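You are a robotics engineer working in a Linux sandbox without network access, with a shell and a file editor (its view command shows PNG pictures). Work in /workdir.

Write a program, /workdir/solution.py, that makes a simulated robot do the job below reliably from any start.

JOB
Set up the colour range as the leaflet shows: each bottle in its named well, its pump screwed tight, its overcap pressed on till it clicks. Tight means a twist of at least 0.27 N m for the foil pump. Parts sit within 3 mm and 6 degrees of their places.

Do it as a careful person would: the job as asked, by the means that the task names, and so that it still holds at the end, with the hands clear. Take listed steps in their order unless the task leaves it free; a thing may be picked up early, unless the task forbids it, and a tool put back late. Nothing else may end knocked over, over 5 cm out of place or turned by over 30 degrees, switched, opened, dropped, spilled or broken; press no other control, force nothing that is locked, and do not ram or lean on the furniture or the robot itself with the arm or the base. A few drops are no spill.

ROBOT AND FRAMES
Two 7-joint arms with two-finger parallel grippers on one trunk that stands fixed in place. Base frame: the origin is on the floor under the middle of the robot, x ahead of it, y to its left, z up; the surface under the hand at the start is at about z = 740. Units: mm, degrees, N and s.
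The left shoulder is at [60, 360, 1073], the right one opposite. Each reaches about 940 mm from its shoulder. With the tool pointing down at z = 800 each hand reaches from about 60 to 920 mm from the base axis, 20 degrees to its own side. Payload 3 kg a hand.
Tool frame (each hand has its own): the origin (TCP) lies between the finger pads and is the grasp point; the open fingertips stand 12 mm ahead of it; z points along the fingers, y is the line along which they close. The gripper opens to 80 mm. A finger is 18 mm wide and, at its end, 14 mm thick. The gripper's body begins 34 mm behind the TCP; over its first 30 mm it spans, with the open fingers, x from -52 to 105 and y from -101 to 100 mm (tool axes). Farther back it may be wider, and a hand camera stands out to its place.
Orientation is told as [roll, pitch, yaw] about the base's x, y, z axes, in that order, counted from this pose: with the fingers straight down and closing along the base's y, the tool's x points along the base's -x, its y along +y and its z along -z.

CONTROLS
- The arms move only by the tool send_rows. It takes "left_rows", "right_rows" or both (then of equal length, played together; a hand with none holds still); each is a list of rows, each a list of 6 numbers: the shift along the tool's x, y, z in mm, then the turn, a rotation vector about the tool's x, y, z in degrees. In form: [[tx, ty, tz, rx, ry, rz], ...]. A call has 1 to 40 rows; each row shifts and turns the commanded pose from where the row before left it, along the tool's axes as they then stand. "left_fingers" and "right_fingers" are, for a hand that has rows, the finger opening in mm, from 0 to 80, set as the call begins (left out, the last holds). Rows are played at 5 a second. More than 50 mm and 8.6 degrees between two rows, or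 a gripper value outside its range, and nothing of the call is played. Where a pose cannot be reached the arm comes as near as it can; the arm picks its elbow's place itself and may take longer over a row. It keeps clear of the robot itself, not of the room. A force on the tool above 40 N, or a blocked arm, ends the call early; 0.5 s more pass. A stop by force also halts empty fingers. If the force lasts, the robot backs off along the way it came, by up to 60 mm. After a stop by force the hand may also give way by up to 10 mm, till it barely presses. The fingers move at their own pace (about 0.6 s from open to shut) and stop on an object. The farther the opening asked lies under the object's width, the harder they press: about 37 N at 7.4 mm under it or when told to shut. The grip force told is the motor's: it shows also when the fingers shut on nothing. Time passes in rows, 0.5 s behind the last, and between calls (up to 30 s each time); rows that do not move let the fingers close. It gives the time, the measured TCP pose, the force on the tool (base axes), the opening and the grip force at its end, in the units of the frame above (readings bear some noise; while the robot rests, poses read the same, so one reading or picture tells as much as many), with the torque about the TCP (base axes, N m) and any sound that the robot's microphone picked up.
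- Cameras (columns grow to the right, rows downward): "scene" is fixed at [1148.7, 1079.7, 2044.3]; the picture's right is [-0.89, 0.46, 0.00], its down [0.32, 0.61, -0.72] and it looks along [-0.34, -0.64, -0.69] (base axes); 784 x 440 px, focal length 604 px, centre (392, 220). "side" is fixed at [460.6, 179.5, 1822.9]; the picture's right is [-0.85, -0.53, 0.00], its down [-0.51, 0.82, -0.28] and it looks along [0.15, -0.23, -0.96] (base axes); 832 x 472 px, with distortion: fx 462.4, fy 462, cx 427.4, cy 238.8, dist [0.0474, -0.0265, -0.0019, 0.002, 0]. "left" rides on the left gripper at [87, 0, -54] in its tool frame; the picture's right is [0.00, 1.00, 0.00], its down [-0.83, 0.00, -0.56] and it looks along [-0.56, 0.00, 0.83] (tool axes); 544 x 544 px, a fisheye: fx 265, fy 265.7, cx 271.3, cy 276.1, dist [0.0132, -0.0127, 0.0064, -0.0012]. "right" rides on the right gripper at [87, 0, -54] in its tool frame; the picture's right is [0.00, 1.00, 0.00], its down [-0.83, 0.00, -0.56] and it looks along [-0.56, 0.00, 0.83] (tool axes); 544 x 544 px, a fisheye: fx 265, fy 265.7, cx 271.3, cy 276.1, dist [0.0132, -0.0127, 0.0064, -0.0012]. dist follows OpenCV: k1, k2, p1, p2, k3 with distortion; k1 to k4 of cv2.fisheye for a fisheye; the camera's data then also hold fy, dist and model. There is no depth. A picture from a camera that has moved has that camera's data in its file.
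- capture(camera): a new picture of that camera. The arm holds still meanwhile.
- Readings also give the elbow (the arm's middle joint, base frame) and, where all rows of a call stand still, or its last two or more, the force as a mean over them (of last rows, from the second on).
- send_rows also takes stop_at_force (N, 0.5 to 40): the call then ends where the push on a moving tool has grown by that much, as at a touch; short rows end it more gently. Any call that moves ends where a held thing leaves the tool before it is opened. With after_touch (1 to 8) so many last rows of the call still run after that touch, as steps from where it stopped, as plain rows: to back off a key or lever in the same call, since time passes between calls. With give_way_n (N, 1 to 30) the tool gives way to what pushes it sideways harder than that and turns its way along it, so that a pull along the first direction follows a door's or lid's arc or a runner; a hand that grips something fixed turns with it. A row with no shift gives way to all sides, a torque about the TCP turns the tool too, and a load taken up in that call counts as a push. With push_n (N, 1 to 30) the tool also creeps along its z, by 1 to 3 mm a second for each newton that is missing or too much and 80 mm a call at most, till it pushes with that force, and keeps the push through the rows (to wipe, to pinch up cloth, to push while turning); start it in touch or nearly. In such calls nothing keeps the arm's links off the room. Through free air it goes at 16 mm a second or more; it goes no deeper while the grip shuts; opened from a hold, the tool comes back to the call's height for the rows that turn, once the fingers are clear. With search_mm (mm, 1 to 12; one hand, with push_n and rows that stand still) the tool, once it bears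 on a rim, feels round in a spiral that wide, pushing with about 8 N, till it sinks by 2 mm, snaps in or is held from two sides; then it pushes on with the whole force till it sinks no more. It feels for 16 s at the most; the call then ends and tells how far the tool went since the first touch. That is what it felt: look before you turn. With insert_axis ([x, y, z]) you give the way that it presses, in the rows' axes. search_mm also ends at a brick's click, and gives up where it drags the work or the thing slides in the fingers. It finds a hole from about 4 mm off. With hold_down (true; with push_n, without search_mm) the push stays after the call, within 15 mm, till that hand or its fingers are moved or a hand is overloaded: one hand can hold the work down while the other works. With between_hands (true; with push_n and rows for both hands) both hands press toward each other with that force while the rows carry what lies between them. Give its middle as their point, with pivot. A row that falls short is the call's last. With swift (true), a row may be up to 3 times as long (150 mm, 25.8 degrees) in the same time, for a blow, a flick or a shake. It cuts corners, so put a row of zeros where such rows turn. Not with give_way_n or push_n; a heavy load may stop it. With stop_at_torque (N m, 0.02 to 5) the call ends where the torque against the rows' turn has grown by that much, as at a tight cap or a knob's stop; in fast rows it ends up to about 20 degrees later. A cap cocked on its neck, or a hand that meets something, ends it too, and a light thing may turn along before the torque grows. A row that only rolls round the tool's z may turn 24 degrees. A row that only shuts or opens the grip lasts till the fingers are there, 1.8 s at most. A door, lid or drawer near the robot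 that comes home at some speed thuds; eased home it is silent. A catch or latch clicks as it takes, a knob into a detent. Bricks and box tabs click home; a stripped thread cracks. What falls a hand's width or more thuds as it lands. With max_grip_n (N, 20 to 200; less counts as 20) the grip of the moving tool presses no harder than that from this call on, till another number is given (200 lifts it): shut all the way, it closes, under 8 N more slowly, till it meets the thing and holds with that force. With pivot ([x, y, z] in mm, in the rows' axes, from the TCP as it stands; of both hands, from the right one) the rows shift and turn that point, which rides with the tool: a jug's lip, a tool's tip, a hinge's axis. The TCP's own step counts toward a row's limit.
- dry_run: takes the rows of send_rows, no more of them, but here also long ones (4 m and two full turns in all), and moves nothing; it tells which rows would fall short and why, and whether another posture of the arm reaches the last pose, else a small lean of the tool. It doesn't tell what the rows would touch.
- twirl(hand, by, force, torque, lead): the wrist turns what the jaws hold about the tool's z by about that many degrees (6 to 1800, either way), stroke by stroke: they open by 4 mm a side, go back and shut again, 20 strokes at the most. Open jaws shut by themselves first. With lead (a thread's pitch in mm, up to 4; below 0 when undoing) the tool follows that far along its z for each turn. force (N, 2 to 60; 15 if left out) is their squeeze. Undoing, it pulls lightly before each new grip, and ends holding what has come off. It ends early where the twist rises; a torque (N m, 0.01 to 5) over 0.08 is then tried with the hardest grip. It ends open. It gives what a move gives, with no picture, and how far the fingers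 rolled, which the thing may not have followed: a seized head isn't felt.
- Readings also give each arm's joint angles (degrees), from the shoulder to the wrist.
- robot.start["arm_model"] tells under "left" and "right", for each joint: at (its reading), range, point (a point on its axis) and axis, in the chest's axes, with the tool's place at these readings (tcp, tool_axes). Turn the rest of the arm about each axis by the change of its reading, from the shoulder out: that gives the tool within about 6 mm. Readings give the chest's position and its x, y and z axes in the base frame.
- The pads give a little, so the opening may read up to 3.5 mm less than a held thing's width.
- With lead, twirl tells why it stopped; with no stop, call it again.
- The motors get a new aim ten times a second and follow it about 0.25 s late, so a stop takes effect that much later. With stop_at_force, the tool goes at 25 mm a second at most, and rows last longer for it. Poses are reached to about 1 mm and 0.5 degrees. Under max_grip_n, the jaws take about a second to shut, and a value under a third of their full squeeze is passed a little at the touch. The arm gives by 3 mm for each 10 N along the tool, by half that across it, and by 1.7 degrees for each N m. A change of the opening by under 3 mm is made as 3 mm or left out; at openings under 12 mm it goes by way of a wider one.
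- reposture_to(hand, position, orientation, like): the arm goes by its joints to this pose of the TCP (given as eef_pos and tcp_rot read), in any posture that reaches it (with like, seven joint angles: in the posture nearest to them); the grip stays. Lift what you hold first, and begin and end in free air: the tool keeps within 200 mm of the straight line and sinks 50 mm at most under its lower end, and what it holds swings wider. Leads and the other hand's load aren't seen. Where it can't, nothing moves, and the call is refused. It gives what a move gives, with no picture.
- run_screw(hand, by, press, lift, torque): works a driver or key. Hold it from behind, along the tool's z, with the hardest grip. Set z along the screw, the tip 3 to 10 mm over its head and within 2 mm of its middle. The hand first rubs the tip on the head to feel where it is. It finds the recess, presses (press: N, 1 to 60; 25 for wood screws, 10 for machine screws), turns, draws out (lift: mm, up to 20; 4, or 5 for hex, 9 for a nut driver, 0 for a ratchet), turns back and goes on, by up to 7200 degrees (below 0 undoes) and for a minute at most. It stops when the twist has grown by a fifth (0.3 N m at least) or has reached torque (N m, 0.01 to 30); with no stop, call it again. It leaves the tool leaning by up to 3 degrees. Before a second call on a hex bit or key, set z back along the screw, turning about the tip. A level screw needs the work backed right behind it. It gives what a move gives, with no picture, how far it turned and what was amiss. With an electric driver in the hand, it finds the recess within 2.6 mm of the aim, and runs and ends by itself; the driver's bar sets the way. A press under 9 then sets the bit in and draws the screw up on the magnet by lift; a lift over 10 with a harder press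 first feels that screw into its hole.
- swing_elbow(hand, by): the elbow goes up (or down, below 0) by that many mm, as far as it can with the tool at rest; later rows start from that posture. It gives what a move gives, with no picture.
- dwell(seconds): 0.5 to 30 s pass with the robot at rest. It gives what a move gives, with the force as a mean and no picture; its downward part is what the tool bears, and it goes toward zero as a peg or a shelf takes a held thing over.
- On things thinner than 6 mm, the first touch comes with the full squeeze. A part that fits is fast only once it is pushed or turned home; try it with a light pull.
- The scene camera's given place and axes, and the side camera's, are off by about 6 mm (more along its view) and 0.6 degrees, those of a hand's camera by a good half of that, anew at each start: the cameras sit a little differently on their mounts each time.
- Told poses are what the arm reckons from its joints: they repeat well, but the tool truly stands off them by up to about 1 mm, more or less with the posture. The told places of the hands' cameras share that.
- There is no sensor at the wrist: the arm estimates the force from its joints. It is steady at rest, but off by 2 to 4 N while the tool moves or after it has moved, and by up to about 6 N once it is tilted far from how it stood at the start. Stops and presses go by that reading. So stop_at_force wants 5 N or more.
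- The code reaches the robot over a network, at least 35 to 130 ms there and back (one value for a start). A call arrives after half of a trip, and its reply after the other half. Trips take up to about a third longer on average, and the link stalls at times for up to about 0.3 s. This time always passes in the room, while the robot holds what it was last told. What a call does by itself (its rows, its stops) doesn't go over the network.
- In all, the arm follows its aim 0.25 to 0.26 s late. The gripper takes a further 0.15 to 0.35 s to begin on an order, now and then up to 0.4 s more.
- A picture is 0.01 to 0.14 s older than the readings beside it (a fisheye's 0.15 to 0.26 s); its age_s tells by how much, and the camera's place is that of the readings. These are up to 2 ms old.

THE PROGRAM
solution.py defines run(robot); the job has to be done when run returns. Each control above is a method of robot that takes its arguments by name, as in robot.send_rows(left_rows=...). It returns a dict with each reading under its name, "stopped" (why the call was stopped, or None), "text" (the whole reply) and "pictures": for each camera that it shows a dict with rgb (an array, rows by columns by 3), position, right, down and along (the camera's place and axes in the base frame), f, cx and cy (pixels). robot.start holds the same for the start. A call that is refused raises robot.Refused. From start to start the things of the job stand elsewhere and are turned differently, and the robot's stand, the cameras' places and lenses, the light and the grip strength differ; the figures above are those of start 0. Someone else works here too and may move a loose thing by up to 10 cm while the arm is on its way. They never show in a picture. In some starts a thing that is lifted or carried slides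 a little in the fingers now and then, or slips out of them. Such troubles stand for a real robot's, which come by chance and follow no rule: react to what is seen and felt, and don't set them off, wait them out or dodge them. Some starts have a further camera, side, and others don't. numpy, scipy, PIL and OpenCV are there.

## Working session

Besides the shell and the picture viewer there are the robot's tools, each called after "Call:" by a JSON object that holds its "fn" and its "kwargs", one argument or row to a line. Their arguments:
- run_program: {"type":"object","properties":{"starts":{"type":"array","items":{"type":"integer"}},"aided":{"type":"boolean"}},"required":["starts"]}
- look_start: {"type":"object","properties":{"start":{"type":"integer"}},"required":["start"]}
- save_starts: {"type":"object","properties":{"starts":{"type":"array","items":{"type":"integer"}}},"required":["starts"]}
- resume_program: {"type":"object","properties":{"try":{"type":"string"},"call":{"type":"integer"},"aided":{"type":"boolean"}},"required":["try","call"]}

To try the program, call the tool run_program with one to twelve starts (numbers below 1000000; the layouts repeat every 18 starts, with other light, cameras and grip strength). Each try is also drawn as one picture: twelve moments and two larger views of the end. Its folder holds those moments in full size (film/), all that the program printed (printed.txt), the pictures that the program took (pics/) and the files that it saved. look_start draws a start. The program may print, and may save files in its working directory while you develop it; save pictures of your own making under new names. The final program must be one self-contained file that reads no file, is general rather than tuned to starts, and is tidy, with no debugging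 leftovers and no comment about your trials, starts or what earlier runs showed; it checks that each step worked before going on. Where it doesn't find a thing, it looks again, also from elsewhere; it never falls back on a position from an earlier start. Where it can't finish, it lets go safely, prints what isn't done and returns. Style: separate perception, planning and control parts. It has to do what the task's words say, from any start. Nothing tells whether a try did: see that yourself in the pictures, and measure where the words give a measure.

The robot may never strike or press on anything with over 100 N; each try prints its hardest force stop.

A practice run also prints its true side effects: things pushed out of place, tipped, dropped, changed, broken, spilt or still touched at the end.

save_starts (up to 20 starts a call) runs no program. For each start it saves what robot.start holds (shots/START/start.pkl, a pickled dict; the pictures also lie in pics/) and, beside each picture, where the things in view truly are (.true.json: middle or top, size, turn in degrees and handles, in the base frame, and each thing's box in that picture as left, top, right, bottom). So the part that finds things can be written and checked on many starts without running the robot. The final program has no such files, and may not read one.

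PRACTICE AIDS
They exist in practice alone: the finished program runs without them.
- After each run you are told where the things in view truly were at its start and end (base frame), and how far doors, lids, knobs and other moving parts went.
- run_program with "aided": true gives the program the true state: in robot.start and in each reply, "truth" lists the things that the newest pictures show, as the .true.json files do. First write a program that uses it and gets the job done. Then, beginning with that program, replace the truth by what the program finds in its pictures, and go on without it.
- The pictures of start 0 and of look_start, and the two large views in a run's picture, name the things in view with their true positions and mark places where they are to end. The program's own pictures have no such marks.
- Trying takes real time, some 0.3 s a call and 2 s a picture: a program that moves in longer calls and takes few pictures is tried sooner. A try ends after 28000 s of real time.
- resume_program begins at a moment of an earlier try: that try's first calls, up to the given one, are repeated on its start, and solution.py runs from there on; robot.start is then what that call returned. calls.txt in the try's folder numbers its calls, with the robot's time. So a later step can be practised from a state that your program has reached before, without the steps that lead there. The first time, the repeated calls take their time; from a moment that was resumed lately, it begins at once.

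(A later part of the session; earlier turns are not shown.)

View /workdir/v/a.png

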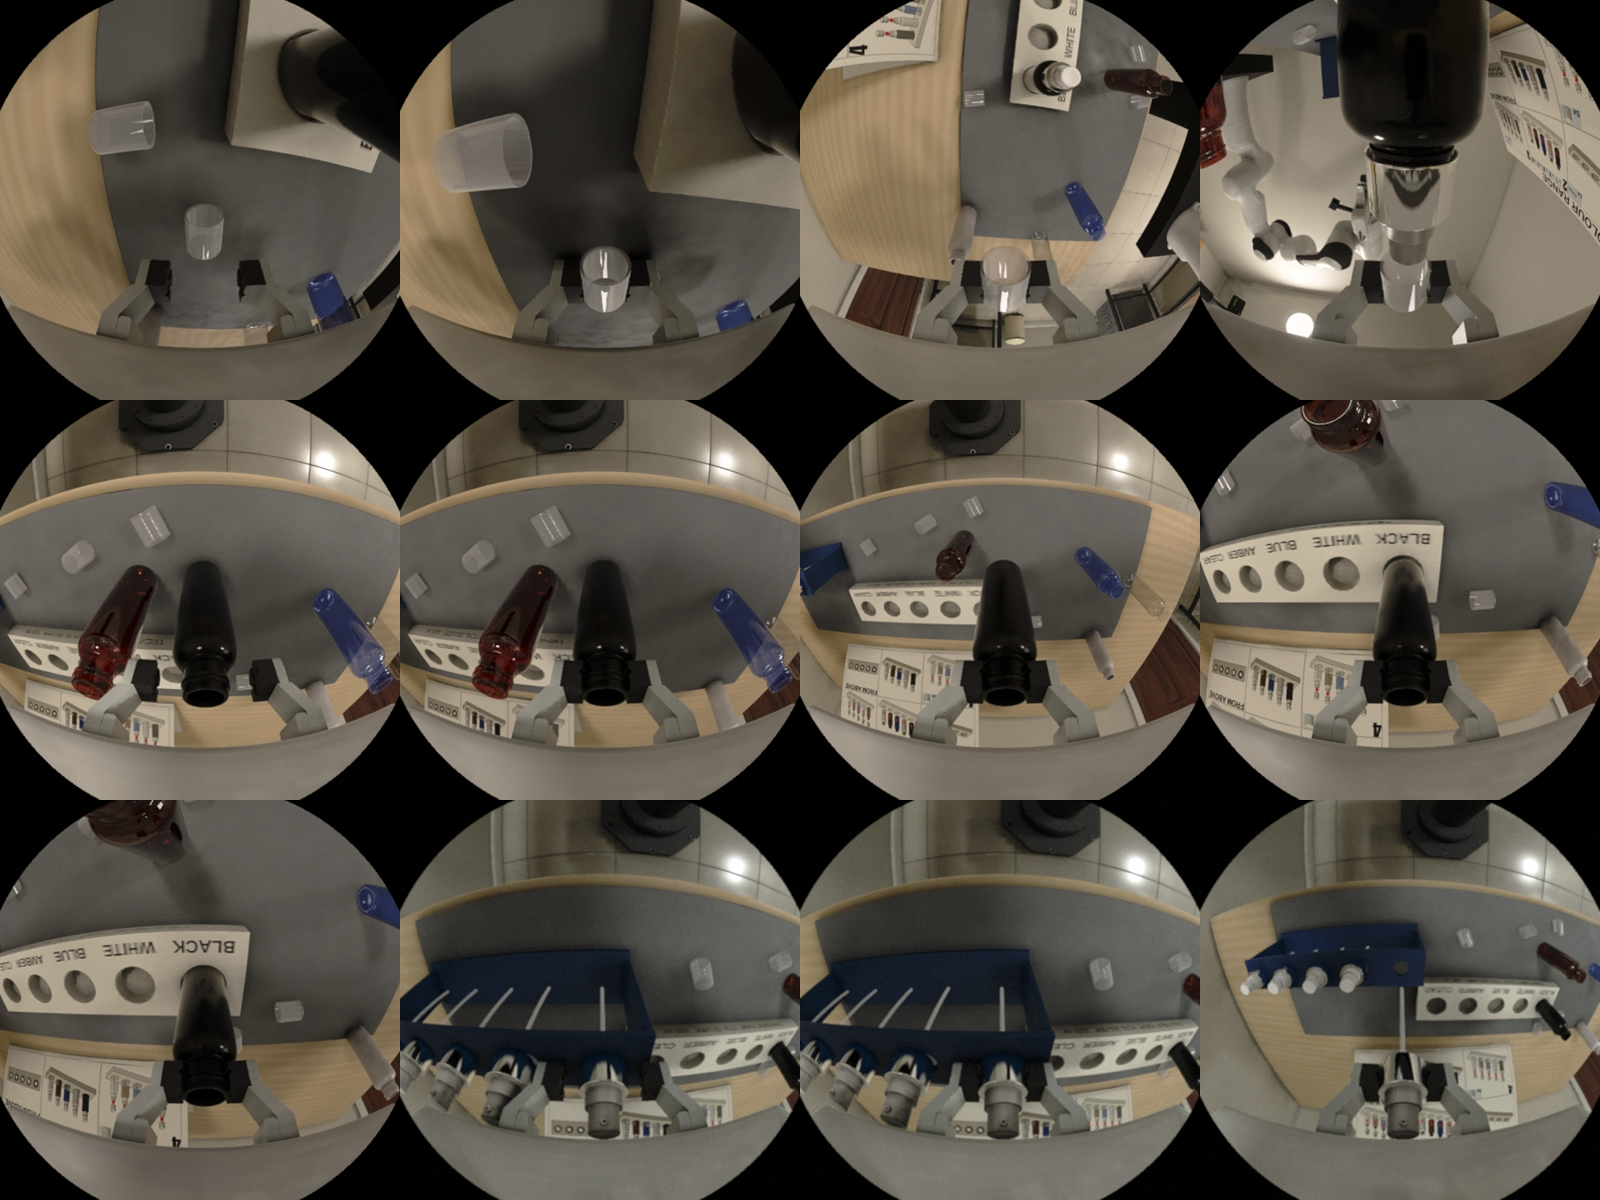

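```bash
cd /workdir && cat ex9.py | head -60; echo ------; cat ex10.py | head -60; echo; for r in 013 014; do echo == $r; cut -c1-200 runs/${r}_start7/log.txt 2>/dev/null | tail -42; done
```

```text
def frame(z,x):
    z=np.array(z,float); z/=np.linalg.norm(z); x=np.array(x,float); x-=z*(x@z); x/=np.linalg.norm(x); return np.stack([x,np.cross(z,x),z],1)
def run(robot):
    b=Bot(robot); W=np.array([605.5,98.5])
    def st():
        p=b.truth('foil pump',W); q=b.truth('display bottle',W); l=b.last
        print('   yawR',l['right_tcp_rot'][2],'TzR',l['right_torque'][2],'TzL',l['left_torque'][2],'FL',l['left_ft_force'],'FR',l['right_ft_force'],'pump',p['centre'],p['yaw'],'bottle',q['yaw'],q['tilt'],'rel',(q['yaw']-p['yaw'])%360,[x for x in l['text'].split('\n') if 'sound' in x or 'hear' in x]); return p['centre'][2]
    b.last=robot.send_rows(right_rows=[[0,0,-20,0,0,0]]+[[0]*6]*4,right_fingers=40); b.sync('right')
    b.move('right',[*W,905],[0,0,115],hold=3)
    b.move('left',[605,300,1050],[0,0,-90],fingers=60)
    t=np.radians(15); R=frame([0,-np.cos(t),-np.sin(t)],[0,0,-1])
    b.move('left',[605,190,980],R,hold=2)
    b.move('left',[605,170,870],R,hold=2)
    b.move('left',[W[0],W[1]+6,848],R,step=15,hold=3)
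    b.move('left',fingers=0,hold=4); st()
    b.move('right',[*W,886],hold=3); b.move('right',fingers=0,hold=4,tag='grip'); st()
    for i in range(32):
        b.last=robot.send_rows(right_rows=[[0,0,0,0,0,2]]+[[0]*6]*3); st()
------
def run(robot):
    b=Bot(robot); W=np.array([605.5,98.5])
    def st(tag=''):
        p=b.truth('foil pump',W); q=b.truth('display bottle',W); l=b.last
        print(tag,'t',l['time'],'p',l['right_eef_pos'],l['right_tcp_rot'],'Tz',l['right_torque'][2],'F',l['right_ft_force'],'pump',p['centre'],p['yaw'],'bottle',q['yaw'],q['tilt'],'rel',(q['yaw']-p['yaw'])%360,l['stopped']); return p['centre'][2]
    def rows(r,**k): b.last=robot.send_rows(right_rows=r,**k)
    rows([[0,0,-20,0,0,0]]+[[0]*6]*4,right_fingers=40); b.sync('right')
    b.move('right',[*W,886],[0,0,170],hold=3); b.move('right',fingers=0,hold=4,tag='grip'); st()
    for d in (5,5,5,3):
        rows([[0,0,d,0,0,0]]+[[0]*6]*3); st('press')
    for tq in (0.3,0.3,0.3,0.4,0.4):
        rows([[0,0,0,0,0,6]]*4,stop_at_torque=tq); st('tq%.2f'%tq)
        if b.last['stopped']:
            rows([[0,0,15,0,0,0]]+[[0]*6]*3); st('press')
    while b.last['right_ft_force'][2]<34:
        rows([[0,0,1.5,0,0,0]]+[[0]*6]*3); st('press')
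    for i in range(3):
        rows([[0,0,0,0,0,8]]*4); st('roll')
    for i in range(2):
        rows([[0,0,0,0,0,20]]*2); st('fast')

== 013
 r t 137.3 p [605.3, 98.3, 886.3] r [0.0, -0.1, 170.0] F [-1.6, -0.8, -0.4] T [0.11, -0.19, 0.06] w 40.1 g 0.1 
grip r t 139.3 p [605.3, 98.2, 886.3] r [0.0, -0.1, 170.0] F [-1.6, -0.9, -0.2] T [0.1, -0.17, 0.06] w 26.3 g 42.7 
 t 139.3 p [605.3, 98.2, 886.3] [0.0, -0.1, 170.0] Tz 0.06 F [-1.6, -0.9, -0.2] pump [606.0, 99.0, 831.0] 145.0 bottle 16.0 0 rel 231.0 None
press t 140.6 p [605.7, 98.7, 886.1] [0.1, -0.1, 170.0] Tz 0.07 F [-2.6, -1.8, 6.6] pump [606.0, 99.0, 831.0] 145.0 bottle 16.0 0 rel 231.0 None
press t 142.0 p [607.0, 99.3, 886.0] [0.1, 0.0, 170.0] Tz 0.12 F [-4.2, -2.8, 15.0] pump [607.0, 99.0, 830.0] 145.0 bottle 16.0 0 rel 231.0 None
press t 143.3 p [607.7, 99.8, 885.7] [0.0, 0.2, 170.0] Tz 0.04 F [-6.6, -3.3, 23.3] pump [607.0, 100.0, 830.0] 145.0 bottle 16.0 1 rel 231.0 None
press t 144.7 p [608.2, 100.0, 885.6] [0.0, 0.4, 170.0] Tz -0.02 F [-7.9, -4.1, 27.9] pump [608.0, 100.0, 830.0] 145.0 bottle 16.0 1 rel 231.0 None
tq0.30 t 145.8 p [607.6, 100.2, 886.0] [-0.2, 0.5, 160.9] Tz -0.04 F [-2.9, 0.0, 3.8] pump [607.0, 100.0, 831.0] 137.0 bottle 16.0 1 rel 239.0 stopped in row 3 (right hand): the torque grew by the amo
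press t 147.2 p [609.4, 100.9, 885.6] [-0.1, 0.8, 160.8] Tz 0.04 F [-5.6, -4.0, 25.4] pump [608.0, 100.0, 830.0] 137.0 bottle 16.0 2 rel 239.0 None
tq0.30 t 148.4 p [610.4, 101.0, 886.1] [-0.1, 0.8, 149.6] Tz -0.07 F [-1.6, 0.2, 3.4] pump [609.0, 100.0, 831.0] 126.0 bottle 11.0 3 rel 245.0 stopped in row 3 (right hand): the torque grew by the amo
press t 149.7 p [611.4, 101.6, 885.7] [0.0, 1.1, 149.6] Tz 0.06 F [-6.6, -2.8, 28.2] pump [610.0, 101.0, 831.0] 126.0 bottle 11.0 3 rel 245.0 None
tq0.30 t 150.8 p [612.1, 100.9, 885.6] [-0.3, 1.2, 145.3] Tz 0.09 F [-3.7, -0.1, 4.1] pump [610.0, 100.0, 831.0] 126.0 bottle 12.0 3 rel 246.0 stopped in row 3 (right hand): the torque grew by the amo
press t 152.1 p [613.2, 101.8, 885.1] [0.0, 1.3, 145.2] Tz 0.02 F [-7.8, -4.2, 29.2] pump [611.0, 101.0, 831.0] 126.0 bottle 12.0 4 rel 246.0 None
tq0.40 t 153.3 p [613.4, 101.3, 885.1] [-0.2, 1.5, 134.8] Tz 0.07 F [-2.1, -2.2, 5.1] pump [611.0, 101.0, 831.0] 118.0 bottle 9.0 4 rel 251.0 stopped in row 3 (right hand): the torque grew by the amou
press t 154.7 p [614.6, 102.1, 884.8] [0.2, 1.6, 135.0] Tz 0.18 F [-7.6, -4.4, 28.2] pump [611.0, 101.0, 831.0] 119.0 bottle 9.0 4 rel 250.0 None
tq0.40 t 156.4 p [614.7, 101.7, 884.3] [-0.2, 1.5, 111.3] Tz 0.26 F [-7.2, -3.3, 28.6] pump [611.0, 101.0, 831.0] 96.0 bottle -8.0 5 rel 256.0 None
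press t 157.8 p [614.2, 102.3, 884.2] [-0.4, 1.3, 110.8] Tz 0.18 F [-7.2, -2.9, 30.6] pump [611.0, 102.0, 831.0] 95.0 bottle -9.0 4 rel 256.0 None
press t 159.1 p [614.0, 102.9, 884.0] [-0.4, 1.2, 110.8] Tz 0.16 F [-7.9, -2.8, 33.5] pump [611.0, 102.0, 831.0] 95.0 bottle -9.0 4 rel 256.0 None
press t 160.5 p [614.4, 103.1, 884.0] [-0.4, 1.1, 110.8] Tz 0.12 F [-8.6, -2.7, 35.4] pump [612.0, 102.0, 831.0] 95.0 bottle -9.0 5 rel 256.0 None
roll t 161.8 p [615.1, 103.4, 883.1] [-0.8, 0.6, 79.5] Tz 0.2 F [-8.8, -1.1, 32.0] pump [612.0, 102.0, 831.0] 66.0 bottle -39.0 5 rel 255.0 None
roll t 163.2 p [615.6, 104.8, 882.4] [-1.1, -0.6, 47.2] Tz 0.09 F [-5.1, -0.6, 30.1] pump [613.0, 103.0, 831.0] 33.0 bottle -71.0 6 rel 256.0 None
roll t 164.5 p [616.7, 102.2, 882.0] [-0.9, -1.2, 15.0] Tz -0.07 F [-4.4, -1.9, 29.6] pump [613.0, 102.0, 831.0] 1.0 bottle -103.0 6 rel 256.0 None
fast t 165.5 p [616.6, 99.3, 881.5] [-1.2, -1.9, -24.5] Tz 0.15 F [-5.8, -8.4, 30.3] pump [613.0, 100.0, 831.0] -38.0 bottle -142.0 6 rel 256.0 None
fast t 166.4 p [613.9, 99.5, 881.8] [-1.0, -2.0, -64.5] Tz 0.41 F [-13.3, -9.5, 33.4] pump [612.0, 100.0, 831.0] -77.0 bottle 179.0 4 rel 256.0 None
== 014
 r t 197.1 p [479.0, -118.2, 825.0] r [4.5, -0.3, -154.3] F [-2.2, -0.3, 1.2] T [0.11, -0.13, 0.08] w 40.3 g 0.0 ['stops so far: 2, the hardest at 143 N', 'stopped in row 3 (right hand): the force on 
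grip r t 200.4 p [478.5, -117.3, 825.7] r [3.9, -0.3, -154.2] F [-1.9, 1.4, 0.6] T [-0.2, -0.32, -0.09] w 0.0 g 33.4 ['stops so far: 2, the hardest at 143 N']
      cap {'centre': [474.0, -117.0, 761.0], 'yaw': 27.0, 'tilt': 90, 'foot_top_z': [750.0, 773.0]} pump {'centre': [607.0, 99.0, 831.0], 'yaw': 61.0, 'tilt': 0, 'foot_top_z': [765.0, 897.0]}
 r t 202.6 p [474.4, -118.4, 1000.4] r [3.8, -0.3, -154.2] F [-0.3, -0.9, -1.0] T [0.09, -0.08, -0.1] w 0.0 g 33.0 ['stops so far: 2, the hardest at 143 N']
      cap {'centre': [474.0, -117.0, 761.0], 'yaw': 27.0, 'tilt': 90, 'foot_top_z': [750.0, 773.0]} pump {'centre': [607.0, 99.0, 831.0], 'yaw': 61.0, 'tilt': 0, 'foot_top_z': [765.0, 897.0]}
 r t 206.8 p [474.2, -118.5, 1000.9] r [0.3, -0.7, 74.8] F [-1.9, 2.3, 2.0] T [-0.29, -0.27, -0.17] w 0.0 g 33.2 ['stops so far: 2, the hardest at 143 N']
 r t 210.3 p [604.6, 95.8, 982.8] r [146.1, -89.1, -70.9] F [-5.1, -0.5, 0.5] T [-0.18, -0.22, -0.51] w 0.0 g 33.3 ['stops so far: 2, the hardest at 143 N']
[9.9, 30.8, 22.7, 112.7, 123.7, 57.6, -156.1]
      cap {'centre': [691.0, 135.0, 761.0], 'yaw': -172.0, 'tilt': 90, 'foot_top_z': [750.0, 773.0]} pump {'centre': [607.0, 99.0, 831.0], 'yaw': 61.0, 'tilt': 0, 'foot_top_z': [765.0, 897.0]}
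 r t 211.7 p [604.1, 97.1, 938.0] r [145.6, -89.1, -70.3] F [-2.8, 1.1, 0.5] T [-0.17, -0.3, -0.44] w 0.0 g 33.4 ['stops so far: 2, the hardest at 143 N']
      cap {'centre': [691.0, 135.0, 761.0], 'yaw': -172.0, 'tilt': 90, 'foot_top_z': [750.0, 773.0]} pump {'centre': [607.0, 99.0, 831.0], 'yaw': 61.0, 'tilt': 0, 'foot_top_z': [765.0, 897.0]}
down r t 214.3 p [604.1, 97.7, 919.3] r [146.3, -89.1, -71.1] F [-2.8, 2.3, 1.5] T [0.01, -0.16, -0.39] w 0.0 g 33.3 ['stops so far: 2, the hardest at 143 N', "stopped in row 9 (right hand): the force
      cap {'centre': [691.0, 135.0, 761.0], 'yaw': -172.0, 'tilt': 90, 'foot_top_z': [750.0, 773.0]} pump {'centre': [607.0, 99.0, 831.0], 'yaw': 61.0, 'tilt': 0, 'foot_top_z': [765.0, 897.0]}
 r t 216.5 p [604.2, 97.6, 919.7] r [150.6, -89.2, -75.4] F [-2.7, 2.0, 2.8] T [-0.11, -0.16, -0.36] w 40.0 g 0.0 ['stops so far: 2, the hardest at 143 N']
      cap {'centre': [691.0, 135.0, 761.0], 'yaw': -172.0, 'tilt': 90, 'foot_top_z': [750.0, 773.0]} pump {'centre': [614.0, 97.0, 832.0], 'yaw': 62.0, 'tilt': 8, 'foot_top_z': [764.0, 899.0]}
 r t 218.1 p [604.6, 95.9, 944.4] r [146.0, -89.1, -70.8] F [-2.8, 2.7, 1.1] T [-0.18, -0.15, -0.33] w 40.0 g 0.0 ['stops so far: 2, the hardest at 143 N']
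      cap {'centre': [691.0, 135.0, 761.0], 'yaw': -172.0, 'tilt': 90, 'foot_top_z': [750.0, 773.0]} pump {'centre': [606.0, 99.0, 831.0], 'yaw': 61.0, 'tilt': 0, 'foot_top_z': [765.0, 897.0]}
 r t 221.9 p [604.6, 96.0, 944.3] r [145.9, -89.1, -70.6] F [-2.7, 2.6, 0.9] T [-0.17, -0.15, -0.32] w 0.0 g 0.2 ['stops so far: 2, the hardest at 143 N']
down r t 224.7 p [605.2, 96.6, 919.3] r [146.3, -89.1, -71.1] F [-3.0, 0.1, 1.1] T [-0.12, -0.18, -0.39] w 0.0 g 0.1 ['stops so far: 2, the hardest at 143 N', "stopped in row 11 (right hand): the forc
      cap {'centre': [691.0, 135.0, 761.0], 'yaw': -172.0, 'tilt': 90, 'foot_top_z': [750.0, 773.0]} pump {'centre': [606.0, 99.0, 831.0], 'yaw': 61.0, 'tilt': 0, 'foot_top_z': [765.0, 897.0]}
 r t 226.1 p [604.8, 96.5, 919.1] r [153.2, -89.1, -77.9] F [-3.1, 0.4, 5.3] T [-0.1, -0.24, -0.42] w 0.0 g 0.1 ['stops so far: 2, the hardest at 143 N']
      cap {'centre': [691.0, 135.0, 761.0], 'yaw': -172.0, 'tilt': 90, 'foot_top_z': [750.0, 773.0]} pump {'centre': [606.0, 99.0, 830.0], 'yaw': 61.0, 'tilt': 0, 'foot_top_z': [764.0, 897.0]}
 r t 227.2 p [605.1, 96.8, 918.3] r [158.3, -89.0, -83.1] F [-3.4, -0.1, 9.4] T [-0.21, -0.23, -0.42] w 0.0 g 0.1 ['stops so far: 2, the hardest at 143 N']
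      cap {'centre': [691.0, 135.0, 761.0], 'yaw': -172.0, 'tilt': 90, 'foot_top_z': [750.0, 773.0]} pump {'centre': [606.0, 100.0, 830.0], 'yaw': 61.0, 'tilt': 0, 'foot_top_z': [764.0, 896.0]}
 r t 228.3 p [605.1, 97.0, 917.6] r [159.7, -89.0, -84.5] F [-2.7, -1.2, 10.0] T [-0.14, -0.25, -0.19] w 0.0 g 0.1 ['stops so far: 2, the hardest at 143 N']
      cap {'centre': [691.0, 135.0, 761.0], 'yaw': -172.0, 'tilt': 90, 'foot_top_z': [750.0, 773.0]} pump {'centre': [606.0, 100.0, 830.0], 'yaw': 61.0, 'tilt': 0, 'foot_top_z': [764.0, 896.0]}
 r t 229.5 p [605.2, 97.1, 916.2] r [161.8, -89.0, -86.5] F [-3.9, 0.6, 12.5] T [-0.16, -0.2, -0.23] w 0.0 g 0.0 ['stops so far: 2, the hardest at 143 N']
      cap {'centre': [691.0, 135.0, 761.0], 'yaw': -172.0, 'tilt': 90, 'foot_top_z': [750.0, 773.0]} pump {'centre': [606.0, 100.0, 830.0], 'yaw': 61.0, 'tilt': 0, 'foot_top_z': [764.0, 896.0]}
 r t 230.7 p [605.5, 97.3, 914.8] r [164.4, -88.9, -89.1] F [-3.8, 0.7, 14.9] T [-0.08, -0.08, -0.41] w 0.0 g 0.1 ['stops so far: 2, the hardest at 143 N']
      cap {'centre': [691.0, 135.0, 761.0], 'yaw': -172.0, 'tilt': 90, 'foot_top_z': [750.0, 773.0]} pump {'centre': [606.0, 100.0, 830.0], 'yaw': 61.0, 'tilt': 0, 'foot_top_z': [764.0, 896.0]}
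 r t 231.8 p [605.4, 97.3, 913.8] r [167.2, -88.9, -92.0] F [-3.6, 1.2, 16.6] T [-0.21, -0.04, -0.42] w 0.0 g 0.0 ['stops so far: 2, the hardest at 143 N']
      cap {'centre': [691.0, 135.0, 761.0], 'yaw': -172.0, 'tilt': 90, 'foot_top_z': [750.0, 773.0]} pump {'centre': [606.0, 100.0, 830.0], 'yaw': 61.0, 'tilt': 0, 'foot_top_z': [764.0, 896.0]}
 r t 233.0 p [605.4, 97.4, 913.7] r [173.0, -88.8, -97.7] F [-4.8, 1.3, 20.6] T [-0.24, -0.01, -0.49] w 0.0 g 0.2 ['stops so far: 2, the hardest at 143 N']
      cap {'centre': [691.0, 135.0, 761.0], 'yaw': -172.0, 'tilt': 90, 'foot_top_z': [750.0, 773.0]} pump {'centre': [606.0, 100.0, 830.0], 'yaw': 61.0, 'tilt': 0, 'foot_top_z': [764.0, 896.0]}
 r t 234.1 p [606.1, 98.2, 913.7] r [176.3, -88.7, -101.0] F [-5.0, 1.0, 25.0] T [-0.41, -0.12, -0.46] w 0.0 g 0.1 ['stops so far: 2, the hardest at 143 N']
      cap {'centre': [691.0, 135.0, 761.0], 'yaw': -172.0, 'tilt': 90, 'foot_top_z': [750.0, 773.0]} pump {'centre': [606.0, 100.0, 830.0], 'yaw': 61.0, 'tilt': 0, 'foot_top_z': [764.0, 896.0]}
 r t 235.3 p [606.2, 98.3, 913.6] r [178.3, -88.6, -103.0] F [-5.1, 0.9, 26.9] T [-0.41, -0.12, -0.46] w 0.0 g 0.1 ['stops so far: 2, the hardest at 143 N']
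      cap {'centre': [691.0, 135.0, 761.0], 'yaw': -172.0, 'tilt': 90, 'foot_top_z': [750.0, 773.0]} pump {'centre': [607.0, 101.0, 830.0], 'yaw': 61.0, 'tilt': 1, 'foot_top_z': [764.0, 896.0]}
 r t 236.4 p [606.2, 98.3, 913.5] r [-176.7, -88.4, -108.0] F [-5.8, -0.9, 31.9] T [-0.37, -0.17, -0.52] w 0.0 g 0.1 ['stops so far: 2, the hardest at 143 N']
      cap {'centre': [691.0, 135.0, 761.0], 'yaw': -172.0, 'tilt': 90, 'foot_top_z': [750.0, 773.0]} pump {'centre': [607.0, 101.0, 830.0], 'yaw': 61.0, 'tilt': 1, 'foot_top_z': [764.0, 896.0]}
 r t 238.2 p [604.7, 96.3, 948.6] r [146.0, -89.1, -70.7] F [-5.5, 1.1, -1.5] T [0.12, -0.11, -0.71] w 0.0 g 0.0 ['stops so far: 2, the hardest at 143 N']
      cap {'centre': [691.0, 135.0, 761.0], 'yaw': -172.0, 'tilt': 90, 'foot_top_z': [750.0, 773.0]} pump {'centre': [606.0, 100.0, 831.0], 'yaw': 61.0, 'tilt': 0, 'foot_top_z': [765.0, 897.0]}
```

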